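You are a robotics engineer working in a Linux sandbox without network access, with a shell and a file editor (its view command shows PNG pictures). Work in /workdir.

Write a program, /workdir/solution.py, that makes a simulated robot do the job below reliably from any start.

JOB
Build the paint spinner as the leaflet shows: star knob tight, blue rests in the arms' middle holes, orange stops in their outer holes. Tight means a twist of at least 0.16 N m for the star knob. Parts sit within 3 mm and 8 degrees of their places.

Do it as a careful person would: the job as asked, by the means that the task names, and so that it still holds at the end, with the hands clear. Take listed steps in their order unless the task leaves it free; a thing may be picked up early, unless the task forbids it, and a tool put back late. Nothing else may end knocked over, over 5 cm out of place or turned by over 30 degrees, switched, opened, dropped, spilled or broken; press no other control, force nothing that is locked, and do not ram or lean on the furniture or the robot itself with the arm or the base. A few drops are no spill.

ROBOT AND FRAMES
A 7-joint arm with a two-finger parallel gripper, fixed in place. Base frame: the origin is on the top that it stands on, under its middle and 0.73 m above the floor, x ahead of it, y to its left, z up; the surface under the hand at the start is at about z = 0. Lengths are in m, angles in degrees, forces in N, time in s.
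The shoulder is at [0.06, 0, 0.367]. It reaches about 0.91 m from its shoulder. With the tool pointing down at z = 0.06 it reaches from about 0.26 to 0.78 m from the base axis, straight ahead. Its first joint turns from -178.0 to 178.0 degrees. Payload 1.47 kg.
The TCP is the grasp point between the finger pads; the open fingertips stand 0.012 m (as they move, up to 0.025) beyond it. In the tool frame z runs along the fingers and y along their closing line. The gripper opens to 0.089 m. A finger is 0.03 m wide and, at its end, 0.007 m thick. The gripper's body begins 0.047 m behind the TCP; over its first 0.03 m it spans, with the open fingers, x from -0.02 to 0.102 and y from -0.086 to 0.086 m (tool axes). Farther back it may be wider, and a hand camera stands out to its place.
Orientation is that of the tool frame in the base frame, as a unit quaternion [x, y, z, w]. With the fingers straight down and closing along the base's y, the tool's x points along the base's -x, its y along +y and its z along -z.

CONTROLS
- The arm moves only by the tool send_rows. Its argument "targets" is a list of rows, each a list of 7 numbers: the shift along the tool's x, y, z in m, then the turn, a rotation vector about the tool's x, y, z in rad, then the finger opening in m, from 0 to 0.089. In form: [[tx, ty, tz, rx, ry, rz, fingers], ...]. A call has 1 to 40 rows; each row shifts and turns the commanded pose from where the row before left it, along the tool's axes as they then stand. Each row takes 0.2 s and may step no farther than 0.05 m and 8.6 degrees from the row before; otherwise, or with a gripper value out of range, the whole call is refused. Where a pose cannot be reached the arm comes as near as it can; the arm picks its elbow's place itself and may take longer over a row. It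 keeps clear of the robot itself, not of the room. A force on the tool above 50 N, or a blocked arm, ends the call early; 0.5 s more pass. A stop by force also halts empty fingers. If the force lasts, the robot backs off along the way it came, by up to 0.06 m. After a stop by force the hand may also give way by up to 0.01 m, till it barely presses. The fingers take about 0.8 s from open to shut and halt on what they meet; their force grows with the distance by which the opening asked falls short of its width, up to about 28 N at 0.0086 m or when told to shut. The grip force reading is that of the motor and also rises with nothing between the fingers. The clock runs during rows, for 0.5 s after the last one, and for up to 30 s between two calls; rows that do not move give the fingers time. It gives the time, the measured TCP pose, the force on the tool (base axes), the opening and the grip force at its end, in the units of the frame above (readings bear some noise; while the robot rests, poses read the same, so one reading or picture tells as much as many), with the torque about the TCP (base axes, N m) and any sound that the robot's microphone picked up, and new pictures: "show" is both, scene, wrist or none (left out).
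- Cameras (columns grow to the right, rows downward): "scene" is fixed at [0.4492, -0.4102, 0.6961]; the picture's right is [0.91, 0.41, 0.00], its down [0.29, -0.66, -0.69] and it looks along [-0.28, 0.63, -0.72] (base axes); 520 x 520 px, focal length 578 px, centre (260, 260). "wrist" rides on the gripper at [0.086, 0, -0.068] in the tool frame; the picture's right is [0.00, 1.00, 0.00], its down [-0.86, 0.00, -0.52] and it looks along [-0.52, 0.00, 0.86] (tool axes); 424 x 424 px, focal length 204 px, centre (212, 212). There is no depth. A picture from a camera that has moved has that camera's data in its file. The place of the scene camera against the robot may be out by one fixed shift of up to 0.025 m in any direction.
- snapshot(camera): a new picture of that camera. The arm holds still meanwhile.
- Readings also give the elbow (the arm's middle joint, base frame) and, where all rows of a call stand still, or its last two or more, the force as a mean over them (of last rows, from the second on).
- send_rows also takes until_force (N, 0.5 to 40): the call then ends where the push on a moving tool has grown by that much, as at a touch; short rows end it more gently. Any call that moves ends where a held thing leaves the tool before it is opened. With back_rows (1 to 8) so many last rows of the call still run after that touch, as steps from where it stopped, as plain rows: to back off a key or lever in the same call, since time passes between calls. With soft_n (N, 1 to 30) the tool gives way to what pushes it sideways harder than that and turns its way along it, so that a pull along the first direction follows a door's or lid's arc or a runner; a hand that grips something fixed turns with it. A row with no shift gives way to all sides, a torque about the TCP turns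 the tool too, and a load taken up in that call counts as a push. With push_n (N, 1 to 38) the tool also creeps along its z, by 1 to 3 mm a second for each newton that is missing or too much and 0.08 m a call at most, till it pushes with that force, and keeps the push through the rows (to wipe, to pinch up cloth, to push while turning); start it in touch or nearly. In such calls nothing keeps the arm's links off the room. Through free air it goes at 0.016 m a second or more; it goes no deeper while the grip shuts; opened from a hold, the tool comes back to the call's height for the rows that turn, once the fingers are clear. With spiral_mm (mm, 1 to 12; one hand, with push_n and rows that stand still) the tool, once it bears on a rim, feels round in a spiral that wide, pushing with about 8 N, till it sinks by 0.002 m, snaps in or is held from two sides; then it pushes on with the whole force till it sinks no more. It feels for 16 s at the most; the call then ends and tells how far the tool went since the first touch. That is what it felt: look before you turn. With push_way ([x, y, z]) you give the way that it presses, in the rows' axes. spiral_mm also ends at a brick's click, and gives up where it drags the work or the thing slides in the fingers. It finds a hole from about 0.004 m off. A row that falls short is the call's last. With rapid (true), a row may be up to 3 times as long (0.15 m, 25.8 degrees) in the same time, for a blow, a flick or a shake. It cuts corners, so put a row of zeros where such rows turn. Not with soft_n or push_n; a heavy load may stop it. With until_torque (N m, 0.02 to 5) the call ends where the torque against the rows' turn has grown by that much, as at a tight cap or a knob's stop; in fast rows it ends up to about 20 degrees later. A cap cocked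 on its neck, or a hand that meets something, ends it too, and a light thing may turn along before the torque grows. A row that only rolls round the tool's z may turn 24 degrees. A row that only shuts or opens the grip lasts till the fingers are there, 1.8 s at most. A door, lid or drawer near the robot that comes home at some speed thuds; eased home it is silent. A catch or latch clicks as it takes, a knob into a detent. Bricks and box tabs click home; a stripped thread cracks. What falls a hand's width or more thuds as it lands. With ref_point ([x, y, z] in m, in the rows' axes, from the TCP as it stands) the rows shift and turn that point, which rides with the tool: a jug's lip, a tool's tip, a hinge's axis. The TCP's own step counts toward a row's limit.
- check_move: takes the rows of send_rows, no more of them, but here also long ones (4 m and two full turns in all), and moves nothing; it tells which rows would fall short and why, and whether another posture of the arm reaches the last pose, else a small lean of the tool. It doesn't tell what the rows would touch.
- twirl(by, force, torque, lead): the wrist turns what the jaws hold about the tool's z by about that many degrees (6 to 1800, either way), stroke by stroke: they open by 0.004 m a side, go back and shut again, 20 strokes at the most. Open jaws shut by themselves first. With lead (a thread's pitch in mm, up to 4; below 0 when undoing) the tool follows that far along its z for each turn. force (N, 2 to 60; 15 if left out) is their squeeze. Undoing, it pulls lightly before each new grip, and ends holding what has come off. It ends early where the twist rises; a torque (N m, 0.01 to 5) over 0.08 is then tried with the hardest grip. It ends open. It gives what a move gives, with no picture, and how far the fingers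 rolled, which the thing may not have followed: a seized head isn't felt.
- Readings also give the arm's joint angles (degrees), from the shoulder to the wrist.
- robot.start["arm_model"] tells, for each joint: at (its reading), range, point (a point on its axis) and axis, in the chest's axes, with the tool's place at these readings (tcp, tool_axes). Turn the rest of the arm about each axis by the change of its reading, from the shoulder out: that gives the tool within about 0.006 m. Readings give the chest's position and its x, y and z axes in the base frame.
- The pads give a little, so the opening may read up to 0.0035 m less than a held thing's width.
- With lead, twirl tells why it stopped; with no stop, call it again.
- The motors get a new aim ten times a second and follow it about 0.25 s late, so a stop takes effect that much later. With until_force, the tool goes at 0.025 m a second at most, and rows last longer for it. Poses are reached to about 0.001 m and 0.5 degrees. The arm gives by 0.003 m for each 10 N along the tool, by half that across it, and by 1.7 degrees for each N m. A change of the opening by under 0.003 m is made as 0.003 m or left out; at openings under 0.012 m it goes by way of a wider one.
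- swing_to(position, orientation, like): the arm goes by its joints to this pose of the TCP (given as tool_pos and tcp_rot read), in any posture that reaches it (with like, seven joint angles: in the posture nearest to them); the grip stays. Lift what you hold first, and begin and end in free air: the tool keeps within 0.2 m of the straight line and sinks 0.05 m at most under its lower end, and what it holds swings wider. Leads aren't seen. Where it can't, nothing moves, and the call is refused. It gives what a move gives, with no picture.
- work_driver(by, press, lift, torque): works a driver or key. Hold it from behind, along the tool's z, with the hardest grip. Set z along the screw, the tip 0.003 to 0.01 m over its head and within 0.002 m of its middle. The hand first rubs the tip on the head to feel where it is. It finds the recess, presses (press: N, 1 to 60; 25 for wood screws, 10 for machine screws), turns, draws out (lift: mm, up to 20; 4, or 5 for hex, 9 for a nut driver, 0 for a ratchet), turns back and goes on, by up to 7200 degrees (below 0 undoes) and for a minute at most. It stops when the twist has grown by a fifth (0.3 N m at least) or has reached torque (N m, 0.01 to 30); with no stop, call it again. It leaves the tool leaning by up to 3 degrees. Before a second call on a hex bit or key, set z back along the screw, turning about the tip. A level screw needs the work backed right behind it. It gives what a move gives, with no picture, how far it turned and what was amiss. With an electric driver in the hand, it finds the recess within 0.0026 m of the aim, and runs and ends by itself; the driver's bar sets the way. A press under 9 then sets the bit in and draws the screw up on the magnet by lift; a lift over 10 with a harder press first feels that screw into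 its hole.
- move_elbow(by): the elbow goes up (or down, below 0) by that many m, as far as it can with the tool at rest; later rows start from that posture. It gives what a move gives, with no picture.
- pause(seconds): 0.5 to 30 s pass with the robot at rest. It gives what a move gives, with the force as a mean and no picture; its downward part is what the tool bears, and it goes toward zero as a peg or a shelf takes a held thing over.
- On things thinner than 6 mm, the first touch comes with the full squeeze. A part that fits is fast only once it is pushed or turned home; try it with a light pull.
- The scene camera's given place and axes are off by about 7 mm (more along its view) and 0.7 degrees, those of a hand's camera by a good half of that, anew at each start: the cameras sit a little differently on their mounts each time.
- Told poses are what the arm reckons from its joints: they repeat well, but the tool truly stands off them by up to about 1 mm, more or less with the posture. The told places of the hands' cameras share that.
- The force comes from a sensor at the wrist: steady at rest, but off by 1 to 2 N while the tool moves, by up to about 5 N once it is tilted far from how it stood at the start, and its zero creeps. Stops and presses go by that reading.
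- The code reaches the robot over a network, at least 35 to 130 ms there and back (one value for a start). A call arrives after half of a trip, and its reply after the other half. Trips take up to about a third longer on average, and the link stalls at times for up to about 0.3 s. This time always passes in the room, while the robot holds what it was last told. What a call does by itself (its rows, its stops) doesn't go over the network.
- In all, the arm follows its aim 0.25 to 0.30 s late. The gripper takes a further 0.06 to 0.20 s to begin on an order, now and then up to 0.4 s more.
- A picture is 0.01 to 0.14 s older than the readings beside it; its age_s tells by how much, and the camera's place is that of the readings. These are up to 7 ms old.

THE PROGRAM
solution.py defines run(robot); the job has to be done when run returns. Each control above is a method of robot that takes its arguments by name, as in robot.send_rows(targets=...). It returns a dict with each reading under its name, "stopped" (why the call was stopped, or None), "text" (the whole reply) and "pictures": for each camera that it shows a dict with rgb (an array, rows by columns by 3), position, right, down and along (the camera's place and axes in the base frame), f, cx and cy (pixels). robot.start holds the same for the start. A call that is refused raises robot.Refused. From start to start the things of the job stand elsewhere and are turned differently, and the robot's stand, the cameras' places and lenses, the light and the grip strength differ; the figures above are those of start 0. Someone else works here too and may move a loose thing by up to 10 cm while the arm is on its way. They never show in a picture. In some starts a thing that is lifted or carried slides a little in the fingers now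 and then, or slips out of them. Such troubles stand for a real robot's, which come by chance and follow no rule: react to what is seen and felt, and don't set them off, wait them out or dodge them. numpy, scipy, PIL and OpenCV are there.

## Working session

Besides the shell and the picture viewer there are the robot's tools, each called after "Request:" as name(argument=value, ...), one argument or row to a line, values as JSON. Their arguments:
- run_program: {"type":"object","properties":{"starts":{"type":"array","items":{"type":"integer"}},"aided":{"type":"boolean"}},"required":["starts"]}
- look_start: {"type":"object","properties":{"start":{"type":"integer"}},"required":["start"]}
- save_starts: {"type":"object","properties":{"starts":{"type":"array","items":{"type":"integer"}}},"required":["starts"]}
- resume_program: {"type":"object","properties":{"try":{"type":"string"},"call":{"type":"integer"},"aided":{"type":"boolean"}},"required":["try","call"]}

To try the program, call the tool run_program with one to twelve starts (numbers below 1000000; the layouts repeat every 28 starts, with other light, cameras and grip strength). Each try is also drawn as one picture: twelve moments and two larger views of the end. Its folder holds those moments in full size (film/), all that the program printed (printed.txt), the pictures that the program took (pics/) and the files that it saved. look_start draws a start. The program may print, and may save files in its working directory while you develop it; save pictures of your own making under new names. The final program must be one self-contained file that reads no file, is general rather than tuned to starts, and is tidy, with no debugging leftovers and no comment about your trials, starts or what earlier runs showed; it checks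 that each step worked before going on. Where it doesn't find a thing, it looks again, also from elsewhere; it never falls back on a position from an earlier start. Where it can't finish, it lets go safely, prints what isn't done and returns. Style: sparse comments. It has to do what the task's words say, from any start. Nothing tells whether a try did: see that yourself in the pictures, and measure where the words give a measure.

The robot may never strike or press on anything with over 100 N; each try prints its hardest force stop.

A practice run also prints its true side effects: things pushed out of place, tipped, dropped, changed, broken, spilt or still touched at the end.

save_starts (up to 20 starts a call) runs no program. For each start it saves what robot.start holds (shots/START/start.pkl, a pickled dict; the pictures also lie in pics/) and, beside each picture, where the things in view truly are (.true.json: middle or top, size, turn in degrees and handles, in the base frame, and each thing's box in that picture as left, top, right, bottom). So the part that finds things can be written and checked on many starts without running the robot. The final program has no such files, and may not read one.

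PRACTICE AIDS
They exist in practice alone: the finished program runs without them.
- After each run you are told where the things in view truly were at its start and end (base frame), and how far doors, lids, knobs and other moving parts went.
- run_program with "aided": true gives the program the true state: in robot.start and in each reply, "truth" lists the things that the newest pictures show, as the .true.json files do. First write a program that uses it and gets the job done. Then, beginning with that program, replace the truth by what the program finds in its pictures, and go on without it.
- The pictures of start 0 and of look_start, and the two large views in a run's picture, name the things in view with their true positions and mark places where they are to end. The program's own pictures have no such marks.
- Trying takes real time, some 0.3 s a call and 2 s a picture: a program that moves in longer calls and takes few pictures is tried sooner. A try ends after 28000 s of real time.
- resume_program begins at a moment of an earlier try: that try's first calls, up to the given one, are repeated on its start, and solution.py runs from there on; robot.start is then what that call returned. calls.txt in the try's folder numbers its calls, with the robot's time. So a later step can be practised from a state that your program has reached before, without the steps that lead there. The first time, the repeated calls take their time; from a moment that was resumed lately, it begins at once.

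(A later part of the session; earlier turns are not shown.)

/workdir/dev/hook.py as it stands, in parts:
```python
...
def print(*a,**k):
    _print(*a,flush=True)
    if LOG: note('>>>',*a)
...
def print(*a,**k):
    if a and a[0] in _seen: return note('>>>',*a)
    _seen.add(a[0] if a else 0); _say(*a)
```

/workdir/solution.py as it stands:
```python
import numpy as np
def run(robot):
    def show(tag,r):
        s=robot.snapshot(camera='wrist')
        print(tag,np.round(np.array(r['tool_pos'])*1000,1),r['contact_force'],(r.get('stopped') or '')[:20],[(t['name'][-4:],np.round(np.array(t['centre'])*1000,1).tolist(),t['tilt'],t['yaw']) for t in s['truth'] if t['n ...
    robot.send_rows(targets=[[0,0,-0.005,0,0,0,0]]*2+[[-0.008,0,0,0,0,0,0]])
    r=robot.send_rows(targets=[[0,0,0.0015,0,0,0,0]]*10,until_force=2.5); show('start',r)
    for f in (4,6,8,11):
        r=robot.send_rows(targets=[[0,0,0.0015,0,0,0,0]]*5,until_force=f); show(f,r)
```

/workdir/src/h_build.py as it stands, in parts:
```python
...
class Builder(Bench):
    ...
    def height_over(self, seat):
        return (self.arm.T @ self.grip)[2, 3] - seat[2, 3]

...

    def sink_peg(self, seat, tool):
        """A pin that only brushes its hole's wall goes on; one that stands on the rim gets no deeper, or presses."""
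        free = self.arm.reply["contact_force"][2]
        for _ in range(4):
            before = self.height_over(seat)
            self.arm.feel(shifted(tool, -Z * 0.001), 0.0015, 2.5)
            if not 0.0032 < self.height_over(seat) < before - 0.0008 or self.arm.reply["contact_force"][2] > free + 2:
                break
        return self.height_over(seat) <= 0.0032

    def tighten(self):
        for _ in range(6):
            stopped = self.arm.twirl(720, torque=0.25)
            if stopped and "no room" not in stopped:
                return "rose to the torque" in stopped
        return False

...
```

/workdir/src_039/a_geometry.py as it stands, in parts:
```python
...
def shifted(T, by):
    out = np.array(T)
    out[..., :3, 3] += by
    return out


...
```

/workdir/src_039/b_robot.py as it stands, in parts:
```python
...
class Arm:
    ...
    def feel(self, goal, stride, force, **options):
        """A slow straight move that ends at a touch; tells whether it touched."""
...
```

Request:
resume_program(
  try="043_start87",
  call=429,
  aided=true,
)

```text
start 87: the program ran to its end; ended at 802 s after 11 calls; force stops 0; side effects: sp stop0 is still touched; picture: runs/046_start87/film.png
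truly, at the start (base frame, m): spinner foot middle [0.29, -0.43, 0.043], turned -90.0 degrees; thrust bearing middle [0.217, -0.221, 0.013], turned -94.0 degrees; spinner hub middle [0.297, -0.224, 0.024], turned -94.0 degrees; spinner arm middle [0.316, -0.102, 0.015], turned -4.0 degrees; spinner arm middle [0.312, -0.158, 0.015], turned -4.0 degrees; blue canvas rest middle [0.087, -0.602, 0.011], turned 84.0 degrees; blue canvas rest middle [0.25, -0.609, 0.027], turned -97.0 degrees; blue canvas rest middle [0.298, -0.615, 0.027], turned -97.0 degrees; blue canvas rest middle [0.345, -0.621, 0.027], turned -97.0 degrees; orange canvas stop middle [0.196, -0.653, 0.034], turned -97.0 degrees; orange canvas stop middle [0.244, -0.659, 0.034], turned -97.0 degrees; orange canvas stop middle [0.291, -0.665, 0.034], turned -97.0 degrees; orange canvas stop middle [0.408, -0.615, 0.008], turned -92.0 degrees; star knob middle [0.404, -0.268, 0.02], turned 59.0 degrees
truly, at the end (base frame, m): spinner foot middle [0.29, -0.43, 0.043], turned -90.0 degrees; spinner hub middle [0.29, -0.43, 0.052], turned -90.0 degrees; spinner arm middle [0.29, -0.43, 0.066], turned -90.0 degrees; spinner arm middle [0.29, -0.43, 0.066], turned 0.0 degrees; blue canvas rest middle [0.29, -0.508, 0.082], turned -178.0 degrees; blue canvas rest middle [0.21, -0.429, 0.078], turned -18.0 degrees; blue canvas rest middle [0.37, -0.429, 0.078], turned -25.0 degrees; blue canvas rest middle [0.29, -0.349, 0.073], turned -123.0 degrees; orange canvas stop middle [0.289, -0.313, 0.09], turned -123.0 degrees; orange canvas stop middle [0.244, -0.658, 0.034], turned -97.0 degrees; orange canvas stop middle [0.292, -0.664, 0.034], turned -97.0 degrees; orange canvas stop middle [0.291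, -0.539, 0.091], turned -31.0 degrees; star knob middle [0.29, -0.43, 0.085], turned 33.0 degrees; spinner parts board middle [0.311, -0.17, 0.004], turned -94.0 degrees; spinner leaflet middle [0.581, -0.349, 0.133], turned -87.0 degrees; peg board middle [0.271, -0.636, 0.011], turned -97.0 degrees
start [ 288.3 -311.1  116.3] [0.7, 0.2, 2.1] stopped in row 9: th [('foot', [290.0, -430.0, 43.0], 0, -90.0), (' arm', [290.0, -429.0, 66.0], 3, -89.0), (' arm', [290.0, -430.0, 66.0], 178, 0.0), ('stop', [289.0, -313.0, 92.0], 2, -123.0)]
4 [ 288.6 -311.   116. ] [0.6, 0.5, 2.9] stopped in row 3: th [('foot', [290.0, -430.0, 43.0], 0, -90.0), (' arm', [290.0, -430.0, 66.0], 3, -89.0), (' arm', [290.0, -430.0, 66.0], 178, 0.0), ('stop', [289.0, -313.0, 91.0], 2, -123.0)]
6 [ 288.9 -311.3  115.6] [0.6, 0.7, 4.1] stopped in row 4: th [('foot', [290.0, -430.0, 43.0], 0, -90.0), (' arm', [290.0, -430.0, 66.0], 3, -90.0), (' arm', [290.0, -430.0, 66.0], 177, 0.0), ('stop', [289.0, -313.0, 91.0], 2, -123.0)]
8 [ 289.  -311.5  115.4] [0.5, 1.0, 4.6] stopped in row 5: th [('foot', [290.0, -430.0, 43.0], 0, -90.0), (' arm', [290.0, -430.0, 66.0], 3, -90.0), (' arm', [290.0, -430.0, 66.0], 177, 0.0), ('stop', [289.0, -313.0, 91.0], 2, -123.0)]
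11 [ 288.9 -311.6  115.3] [0.6, 0.6, 5.1] stopped in row 5: th [('foot', [290.0, -430.0, 43.0], 0, -90.0), (' arm', [290.0, -430.0, 66.0], 3, -90.0), (' arm', [290.0, -430.0, 66.0], 177, 0.0), ('stop', [289.0, -313.0, 90.0], 2, -123.0)]
```

```bash
cd /workdir && cat > dev/probe1.py <<'E'
import numpy as np
def run(robot):
    def show(tag,r):
        s=robot.snapshot(camera='wrist')
        print(tag,r['time_s'],np.round(np.array(r['tool_pos'])*1000,1),r['contact_force'],(r.get('stopped') or '')[:120],[(t['name'][-4:],np.round(np.array(t['centre'])*1000,1).tolist(),t['tilt'],t['yaw']) for t in s['truth'] if t['name'] in('spinner arm','orange canvas stop','spinner foot') and t['centre'][2]>0.04 and t['centre'][1]>-0.5][1::2])
    from scipy.spatial.transform import Rotation as Ro
    r=robot.pause(seconds=0.5); home=np.array([0.2885,-0.3178,0.129])
    def go(p):
        nonlocal r
        for _ in range(2):
            R=Ro.from_quat(r['tcp_rot']).as_matrix(); d=R.T@(p-r['tool_pos']); r=robot.send_rows(targets=[[*(d/2),0,0,0,0]]*2)
    for off in ((0,-1.5),(1.8,0),(0,2),(-1.8,0),(-1.5,-1.5),(1.5,1.5)):
        go(np.r_[r['tool_pos'][:2],0.129]); go(home+np.r_[off,0]/1000)
        r=robot.send_rows(targets=[[0,0,0.0015,0,0,0,0]]*14,until_force=2.5); show(off,r)
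        if r['tool_pos'][2]>0.113:
            r=robot.send_rows(targets=[[0,0,0.0015,0,0,0,0]]*5,until_force=8); show('  firm',r)
        if r['tool_pos'][2]>0.113:
            r=robot.send_rows(targets=[[0,0,0,0,0,0,0]]*5,push_n=6,spiral_mm=3); show('  spiral',r)
E
cp dev/probe1.py solution.py
```

```text
(no output)
```

Request:
resume_program(
  try="043_start87",
  call=429,
  aided=true,
)

```text
start 87: the program ran to its end; ended at 883 s after 55 calls; force stops 0; side effects: sp stop0 is still touched; picture: runs/047_start87/film.png
truly, at the start (base frame, m): spinner foot middle [0.29, -0.43, 0.043], turned -90.0 degrees; thrust bearing middle [0.217, -0.221, 0.013], turned -94.0 degrees; spinner hub middle [0.297, -0.224, 0.024], turned -94.0 degrees; spinner arm middle [0.316, -0.102, 0.015], turned -4.0 degrees; spinner arm middle [0.312, -0.158, 0.015], turned -4.0 degrees; blue canvas rest middle [0.087, -0.602, 0.011], turned 84.0 degrees; blue canvas rest middle [0.25, -0.609, 0.027], turned -97.0 degrees; blue canvas rest middle [0.298, -0.615, 0.027], turned -97.0 degrees; blue canvas rest middle [0.345, -0.621, 0.027], turned -97.0 degrees; orange canvas stop middle [0.196, -0.653, 0.034], turned -97.0 degrees; orange canvas stop middle [0.244, -0.659, 0.034], turned -97.0 degrees; orange canvas stop middle [0.291, -0.665, 0.034], turned -97.0 degrees; orange canvas stop middle [0.408, -0.615, 0.008], turned -92.0 degrees; star knob middle [0.404, -0.268, 0.02], turned 59.0 degrees
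truly, at the end (base frame, m): spinner foot middle [0.29, -0.43, 0.043], turned -90.0 degrees; spinner hub middle [0.29, -0.43, 0.052], turned -90.0 degrees; spinner arm middle [0.29, -0.43, 0.065], turned -90.0 degrees; spinner arm middle [0.29, -0.43, 0.065], turned 0.0 degrees; blue canvas rest middle [0.289, -0.51, 0.078], turned -178.0 degrees; blue canvas rest middle [0.21, -0.43, 0.077], turned -19.0 degrees; blue canvas rest middle [0.37, -0.431, 0.077], turned -25.0 degrees; blue canvas rest middle [0.29, -0.35, 0.076], turned -123.0 degrees; orange canvas stop middle [0.29, -0.32, 0.083], turned -123.0 degrees; orange canvas stop middle [0.244, -0.658, 0.034], turned -97.0 degrees; orange canvas stop middle [0.292, -0.664, 0.034], turned -97.0 degrees; orange canvas stop middle [0.289, -0.54, 0.086], turned -28.0 degrees; star knob middle [0.29, -0.43, 0.085], turned 33.0 degrees; spinner parts board middle [0.311, -0.17, 0.004], turned -94.0 degrees; spinner leaflet middle [0.581, -0.349, 0.133], turned -87.0 degrees; peg board middle [0.271, -0.636, 0.011], turned -97.0 degrees
291.3 -317.4  114.2] [0.6, 0.3, 0.8] stopped in row 5: the force on the tool changed by as much as was asked; the commanded pose now lies on the row's line,  [(' arm', [290.0, -430.0, 65.0], 0, -91.0), ('stop', [292.0, -320.0, 89.0], 3, -123.0)]
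  spiral 824.6 [ 288.4 -315.6  104.2] [0.9, 1.4, 3.4] stopped in row 5: it sank and bears again, or is held from two sides; the commanded pose is now the measured one [(' arm', [290.0, -430.0, 66.0], 3, -90.0), ('stop', [289.0, -318.0, 80.0], 4, -123.0)]
(0, 2) 831.6 [ 287.6 -316.5  115.8] [0.8, 0.8, 1.8] stopped in row 11: the force on the tool changed by as much as was asked; the commanded pose now lies on the row's line, [(' arm', [290.0, -430.0, 66.0], 2, -89.0), ('stop', [288.0, -319.0, 91.0], 4, -123.0)]
  firm 833.3 [ 287.7 -316.9  108.4] [0.9, 2.1, 1.6]  [(' arm', [290.0, -430.0, 65.0], 0, -89.0), ('stop', [288.0, -319.0, 84.0], 4, -123.0)]
(-1.8, 0) 840.4 [ 287.4 -319.3  116.7] [0.7, 0.3, 2.4] stopped in row 11: the force on the tool changed by as much as was asked; the commanded pose now lies on the row's line, [(' arm', [290.0, -430.0, 66.0], 3, -89.0), ('stop', [288.0, -322.0, 92.0], 4, -123.0)]
  firm 842.1 [ 287.8 -319.3  116.1] [0.7, 0.8, 3.8] stopped in row 5: the force on the tool changed by as much as was asked; the commanded pose now lies on the row's line,  [(' arm', [290.0, -430.0, 66.0], 3, -90.0), ('stop', [288.0, -322.0, 91.0], 4, -123.0)]
  spiral 848.8 [ 290.  -315.9  104.1] [0.6, 0.7, 3.6] stopped in row 5: it sank and bears again, or is held from two sides; the commanded pose is now the measured one [(' arm', [290.0, -430.0, 66.0], 3, -90.0), ('stop', [290.0, -319.0, 79.0], 4, -123.0)]
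(-1.5, -1.5) 855.9 [ 287.4 -319.5  116.9] [1.0, 0.4, 2.3] stopped in row 11: the force on the tool changed by as much as was asked; the commanded pose now lies on the row's line, [(' arm', [290.0, -429.0, 66.0], 3, -90.0), ('stop', [288.0, -322.0, 92.0], 4, -123.0)]
  firm 857.5 [ 288.  -319.6  116.4] [0.7, 1.0, 3.8] stopped in row 5: the force on the tool changed by as much as was asked; the commanded pose now lies on the row's line,  [(' arm', [290.0, -430.0, 66.0], 3, -91.0), ('stop', [288.0, -322.0, 91.0], 4, -123.0)]
  spiral 874.8 [ 287.5 -318.7  115.6] [0.7, -1.4, 5.4]  [(' arm', [290.0, -430.0, 66.0], 3, -91.0), ('stop', [288.0, -321.0, 91.0], 3, -122.0)]
(1.5, 1.5) 882.5 [ 290.2 -317.5  108. ] [0.8, 0.7, 1.8]  [(' arm', [290.0, -430.0, 65.0], 1, -90.0), ('stop', [290.0, -320.0, 83.0], 2, -123.0)]
```

```bash
cd /workdir && cat >> dev/t74.py <<'E'
print('---')
for st in (0,1):
    q=r[(r[:,0]==st)&(r[:,2]==1)][:,9]; print(np.histogram(q,np.arange(-3,4.1,0.5))[0])
E
python3 dev/t74.py | sed -n '/---/,$p'
```

```text
---
[ 0  1  4 27 53 30 12  1  0  0  0  0  0  0]
[ 0  0 13 23 43 34 11  1  1  0  2  0  0  0]
```

```bash
cd /workdir && python3 - <<'E'
exec(open('dev/ed.py').read())
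s=open('src/h_build.py').read()
a=s.index("    def sink_peg(self, seat, tool):"); b=s.index("    def tighten(self):")
s=s[:a]+'''    def sink_peg(self, seat, tool):
        """A pin that only catches on its hole's wall or edge goes on when pushed again; one beside it does not."""
        for force in (2.5, 2.5, 7, 2.5):
            self.arm.feel(shifted(tool, -Z * 0.001), 0.0015, force)
            if self.height_over(seat) < 0.0025:
                return True
        return False

'''+s[b:]
open('src/h_build.py','w').write(s)
E
dev/mk.sh "STOP_AT=1500"; cat src/f_bench.py
```

```text
# ---------------------------------------------------------------- keeping track of the table

STOCK = {FOOT: 1, PARTS_BOARD: 1, PEG_BOARD: 1, ARM: 2, HUB: 1, REST: 4, STOP: 4, KNOB: 1, BEARING: 1}
UNSEEN = [box((-2, -2, 0), (2, 2, 0.275))]  # the room that is kept for things not yet found
SMALL_THINGS = box((-2, -2, 0), (2, 2, 0.05))


class Bench:
    """What is known of the things on the table, and the looking that keeps it true."""

    def __init__(self, robot):
        self.robot, self.arm = robot, Arm(robot, self.room)
        self.lens, self.mount, self.balance = robot.start["pictures"]["wrist"], CAMERA.copy(), None
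        self.things, self.refuted, self.leaflet, self.cloths = [], [], UNSEEN, []
        self.held, self.grip = None, np.eye(4)
        self.surveys, self.calibrated = 0, False

    def room(self, *but):
        return self.leaflet + self.cloths + solids_of(self.things, self.held, *but)

    def blockers(self, *but):
        return STAND + self.leaflet + solids_of(self.things, *but)

    def all(self, shape):
        return [thing for thing in self.things if thing.shape is shape]

    def mounted(self, *shapes):
        return [thing for thing in self.things if thing.base and (thing.shape in shapes or not shapes)]

    @property
    def foot(self):
        if not self.all(FOOT):
            raise Moved("the foot is not to be seen")
        return self.all(FOOT)[0]

    def move(self, thing, T):
        """Notes a thing's new pose; what rides on it goes along."""
        for rider in self.things:
            if rider.base is thing:
                self.move(rider, T @ inverse(thing.T) @ rider.T)
        thing.T = T

    def shoot(self):
        if self.held:
            self.held.T = self.arm.T @ self.grip
        return self.robot.snapshot(camera="wrist")["pictures"]["wrist"], self.arm.T, self.arm.opening

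    def view(self):
        return View(*self.shoot(), self.mount, self.balance)

    def look_at(self, thing, earlier=(), distance=0.17):
        """A view of a thing from another side than the earlier ones; None if there is no place to look from."""
        target, axis = thing.middle, thing.T[:3, 2]
        probes = carry(thing.T, thing.shape.points[::len(thing.shape.points) // 24]) * (1, 1, 0) + Z * target[2] * 1.4
        turn, lean, u, v, far = grid(rad(np.arange(-160, 161, 40)), (0, -0.3, 0.35), (0, -0.45, 0.45), (-0.4, -0.05),
                                     (1, 1.3, 1.7))
        tools = pointing_down((0, 0, 0), bearing_of(target - SHOULDER) + turn, lean)
        cameras = tools @ self.mount
        rays = np.einsum("nij,nj->ni", cameras[:, :3, :3], unit(np.c_[u, v, np.ones_like(u)]))
        tools = shifted(tools, target - (distance * far)[:, None] * rays - cameras[:, :3, 3])
        slant = np.arccos(-rays[:, 2])
        cost = 3 * (far - 1) + np.abs(u) + 4 * np.abs(slant - rad(28))
        for view in earlier:
            cost += 6 * np.maximum(0, rad(48) - np.arccos(np.clip(rays @ unit(target - view.camera[:3, 3]), -1, 1)))
        if abs(axis[2]) < 0.9:
            cost += 3 * np.abs(rays @ axis)
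        hand = np.concatenate([finger_balls(self.arm.opening), hand_balls(self.arm.opening), self.arm.load])
        clear = np.flatnonzero(clearance(carry_balls(tools, hand), STAND + [TABLE] + self.room()) > 0.022)
        order = clear[np.argsort(cost[clear])][:160]
        q, reached = postures(tools[order])
        cost = cost[order] + strain(q) + 0.3 * norm(q - self.arm.q)
        cost[~reached | (self.arm.gaps(q) <= 0.02)] = np.inf
        best, blockers = np.argsort(cost)[:40], self.blockers(thing, self.held, *self.mounted())
        for i in best:
            sight = Sight(self.lens, tools[order[i]], self.arm.opening, self.mount)
            sight.hand += [solid.moved(sight.tool @ self.grip) for solid in self.held.shape.solids] if self.held else []
            cost[i] += 8 * (1 - sight.sees(probes, blockers).mean())
        for i in best[np.argsort(cost[best])][:6]:
            if np.isfinite(cost[i]) and self.arm.travel(q[i]):
                return self.view()
        return None

    def look_round(self, thing, count, distance, earlier=()):
        views = []
        for _ in range(count):
            views += filter(None, [self.look_at(thing, [*earlier, *views], distance)])
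        return views

    def survey(self):
        """Pictures of the whole table from above; each survey takes them from other places."""
        reach, lean, shift = ((0.39, 20, 0), (0.33, 5, 15), (0.48, 25, -12))[self.surveys % 3]
        self.surveys += 1
        azimuths, shots = rad(np.arange(-105, 106, 30) + shift), []
        for azimuth in azimuths[::-1] if self.arm.q[0] > 0 else azimuths:
            tool = pointing_down(SHOULDER + reach * heading(azimuth) + Z * 0.35, azimuth, rad(lean))
            q, reached = postures(tool[None])
            if reached[0] and self.arm.gaps(q)[0] > 0.03 and self.arm.travel(q[0]):
                if self.arm.order < OPEN:
                    self.arm.fingers(OPEN)
                shots.append(self.shoot())
        if not shots:
            raise Trouble("no place to look at the table from")
        if self.balance is None:
            self.balance = grey_balance([picture for picture, _, _ in shots])
        return [View(*shot, self.mount, self.balance) for shot in shots]

    def learn_room(self, views):
        """Finds the leaflet and the large things, and with them how the camera sits."""
        while not (leaflet := find_leaflet(views, STAND)) and self.surveys % 3:
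            views += self.survey()
        if leaflet or self.leaflet is UNSEEN:
            self.leaflet = leaflet or find_leaflet(views, STAND, 0)
        self.things = []
        self.find_things((*GROUNDED, ARM), views)
        self.learn_camera(views)

    def forget_moved(self, views):
        self.find_foot(Plan(views, STAND + self.leaflet))
        self.things = [thing for thing in self.things
                       if thing.base or thing is self.foot or not self.gone(thing, views)]

    def find_things(self, shapes, views):
        plan = Plan(views, STAND + self.leaflet)
        self.cloths = find_cloths(plan)
        for shape in shapes:
            missing = STOCK[shape] - len(self.all(shape))
            if missing > 0:
                self.things += discover(shape, plan, self.things, STAND + self.leaflet, missing, self.refuted)

    def gone(self, thing, views):
        views, blockers = clearest(views, thing.middle, STAND + self.leaflet), self.blockers(thing)
        T = fit(thing.shape, thing.T, views, blockers, stiffness(0.001, 0.01))
        if thing.sure and self.showing(thing, thing.T, views)[1].sum() < 40:
            return False
        return norm(T[:3, 3] - thing.T[:3, 3]) > 0.003 or agreement(thing.shape, T, views, blockers) < 0.35

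    def learn_camera(self, survey):
        """Finds how the camera truly sits on the hand, from close views of the arms and the foot."""
        calibrate(self.mount, self.things, survey, STAND + self.leaflet, (8, 8, 6, 5, 4, 4, 3, 3, 2, 2))
        self.cloths.append(SMALL_THINGS)
        views = []
        for thing, count in [(arm, 3) for arm in self.all(ARM)] + [(self.foot, 2)]:
            own = self.look_round(thing, count, 0.2, views[-1:])
            T, score = self.identify(thing, own) if own else (None, 0)
            thing.T, views = T if score > 0.35 else thing.T, views + own
        calibrate(self.mount, self.things, survey + views, STAND + self.leaflet, (4, 3, 3, 2, 2, 1.5, 1.5))
        self.leaflet, self.calibrated = find_leaflet(survey, STAND) or self.leaflet, True

    def identify(self, thing, views):
        """The best pose and its agreement, searched round the place where a thing is thought to be."""
        found = []
        for offset in np.r_[[0 * Z], np.eye(3), -np.eye(3)] * 0.008:
            spot = pose(thing.middle + offset, Z * bearing_of(thing.T[:3, 0]))
            found.append(identify(thing.shape, spot, views, self.blockers(thing)))
            if found[-1][1] > 0.45:
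                break
        return max(found, key=lambda entry: entry[1])

    def showing(self, thing, T, views):
        """For each view, the length of a thing's edges that it bears out, and the length that should show."""
        matches = [Match(thing.shape, T[None], view, self.blockers(thing), 2) for view in views]
        return np.array([match.totals(1)[:, 0] for match in matches]).T

    def bears_out(self, thing, T, views, least):
        """Whether each view that shows enough of a thing agrees with the pose; None if none shows enough."""
        borne, due = self.showing(thing, T, views)
        return bool(np.all((borne > least * due)[due > 25])) if due.max() > 25 else None

    def locate(self, thing):
        """Measures a loose thing's pose from close by, and its neighbours' with it."""
        distance = 0.21 if thing.shape is ARM else 0.16
        views = self.look_round(thing, 1, distance)
        for enough in (0.5, 0.42, 0.34) if views else ():
            views += self.look_round(thing, 1, distance, views)
            T, score = self.identify(thing, views[-3:])
            if score > 0.3:
                thing.T = T
            if crowded(thing, self.mounted(thing.shape)):
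                break
            plumb = abs(T[2, 2]) > 0.999
            if score > enough and self.bears_out(thing, T, views[-3:], 0.22) and (len(views) > 2 or plumb):
                thing.sure = True
                return self.check_neighbours(thing, views[-3:])
            if score < 0.2:
                break
        self.refute(thing)
        raise Moved(f"the {thing.shape.name} is not where it was")

    def refute(self, thing):
        self.things.remove(thing)
        self.refuted.append(thing)

    def check_neighbours(self, thing, views):
        """Fits the loose things round a thing anew; one that proves to be that very thing is struck off."""
        for other in [other for other in self.things if other not in (thing, self.foot) and not other.base]:
            if (other.shape is thing.shape or not other.sure) and crowded(other, [thing]):
                self.things.remove(other)
            elif min(solid.distance(thing.middle) for solid in other.solids) < 0.09:
                belief = stiffness(0.002, (0.003, 0.003, 0.02) if other.shape in GROUNDED else 0.03)
                T = fit(other.shape, other.T, views, self.blockers(other), belief, (4, 3, 2))
                if self.bears_out(other, T, views, 0.25):
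                    other.T = T

    def confirm(self, thing):
        """Checks with one more picture that a thing is still in its place."""
        view = self.view()
        belief = stiffness(0.0008, (0.004, 0.004, 0.01))
        T = fit(thing.shape, thing.T, [view], self.blockers(thing), belief)
        if self.bears_out(thing, T, [view], 0.2) is False or norm(T[:3, 3] - thing.T[:3, 3]) > 0.0025:
            raise Trouble(f"the {thing.shape.name} has shifted")
        self.move(thing, T)

    def find_foot(self, plan):
        for found in discover(FOOT, plan, [], STAND + self.leaflet, 1):
            self.move(self.foot, pose(found.T[:3, 3] - self.foot.T[:3, 3]) @ self.foot.T)
            self.follow_spinner(plan.views, 0.002)

    def follow_spinner(self, views, spread):
        """Fits the foot, and the rotor's turn and tilt, to fresh views; tells whether they bear it out."""
        foot = self.foot
        start, belief = pose(foot.T[:3, 3] * (1, 1, 0)), stiffness((spread, spread, 0.0007), 1e-3)
        T = fit(FOOT, start, views, self.blockers(foot), belief, (5, 4, 3, 2, 2))
        if self.bears_out(foot, T, views[-1:], 0.15) is False:
            return False
        self.move(foot, pose(T[:3, 3] - foot.T[:3, 3]) @ foot.T)
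        rotor = sorted(self.mounted(ARM) or self.mounted(HUB),
                       key=lambda thing: -self.showing(thing, thing.T, views)[1].sum())
        return all([self.follow_rotor(thing, views, thing is rotor[0]) for thing in rotor][:1])

    def follow_rotor(self, thing, views, leads):
        """Fits the hub or an arm on the spindle; the one that leads takes the whole rotor along."""
        shape, belief = thing.shape, stiffness(0.0006, (0.025, 0.025, 0.1))
        start = shifted(thing.T, self.foot.T[:3, 3] + Z * SEAT[shape] + shape.middle - thing.middle)
        poses = refine(shape, start[None], views, self.blockers(thing), belief, (6, 4, 3, 2, 2))
        scores = judge(shape, poses, views, self.blockers(thing))[0]
        if leads and scores[0] < (0.45 if shape is ARM else 1):
            blockers = self.blockers(thing, *self.mounted(ARM, REST, STOP))
            span = 90 if len(self.mounted(ARM)) == 1 else 45
            turns = rad(np.arange(-span, span + 1, 3 if shape is ARM else 10))
            starts = nudged(shape, start, np.outer(turns, np.eye(6)[5]))
            turned = refine(shape, starts, views, blockers, belief, (6, 4, 3, 2, 2))
            turned_scores, turned_merits = judge(shape, turned, views, blockers)
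            if turned_scores[turned_merits.argmax()] > scores[0] + 0.04:
                poses, scores = turned[[turned_merits.argmax()]], turned_scores[[turned_merits.argmax()]]
        if scores[0] < 0.25:
            return self.bears_out(thing, start, views, 0.25) is not False
        moving = self.mounted(HUB)[0] if leads else thing
        self.move(moving, poses[0] @ inverse(thing.T) @ moving.T)
        return True

    def measure_spinner(self, part=None):
        """Looks at the foot and what is on it from two sides; returns the views."""
        for distance in (0.2, 0.22, 0.3):
            views = self.look_round(part or self.foot, 2, distance)
            if not views:
                continue
            if self.follow_spinner(views, 0.003) and self.bears_out(self.foot, self.foot.T, views, 0.15):
                return views
            centre = self.foot.T[:2, 3]
            self.find_foot(Plan(views[-1:], STAND + self.leaflet, centre - 0.25, centre + 0.25))
        raise Moved("the foot is not where it was")
```

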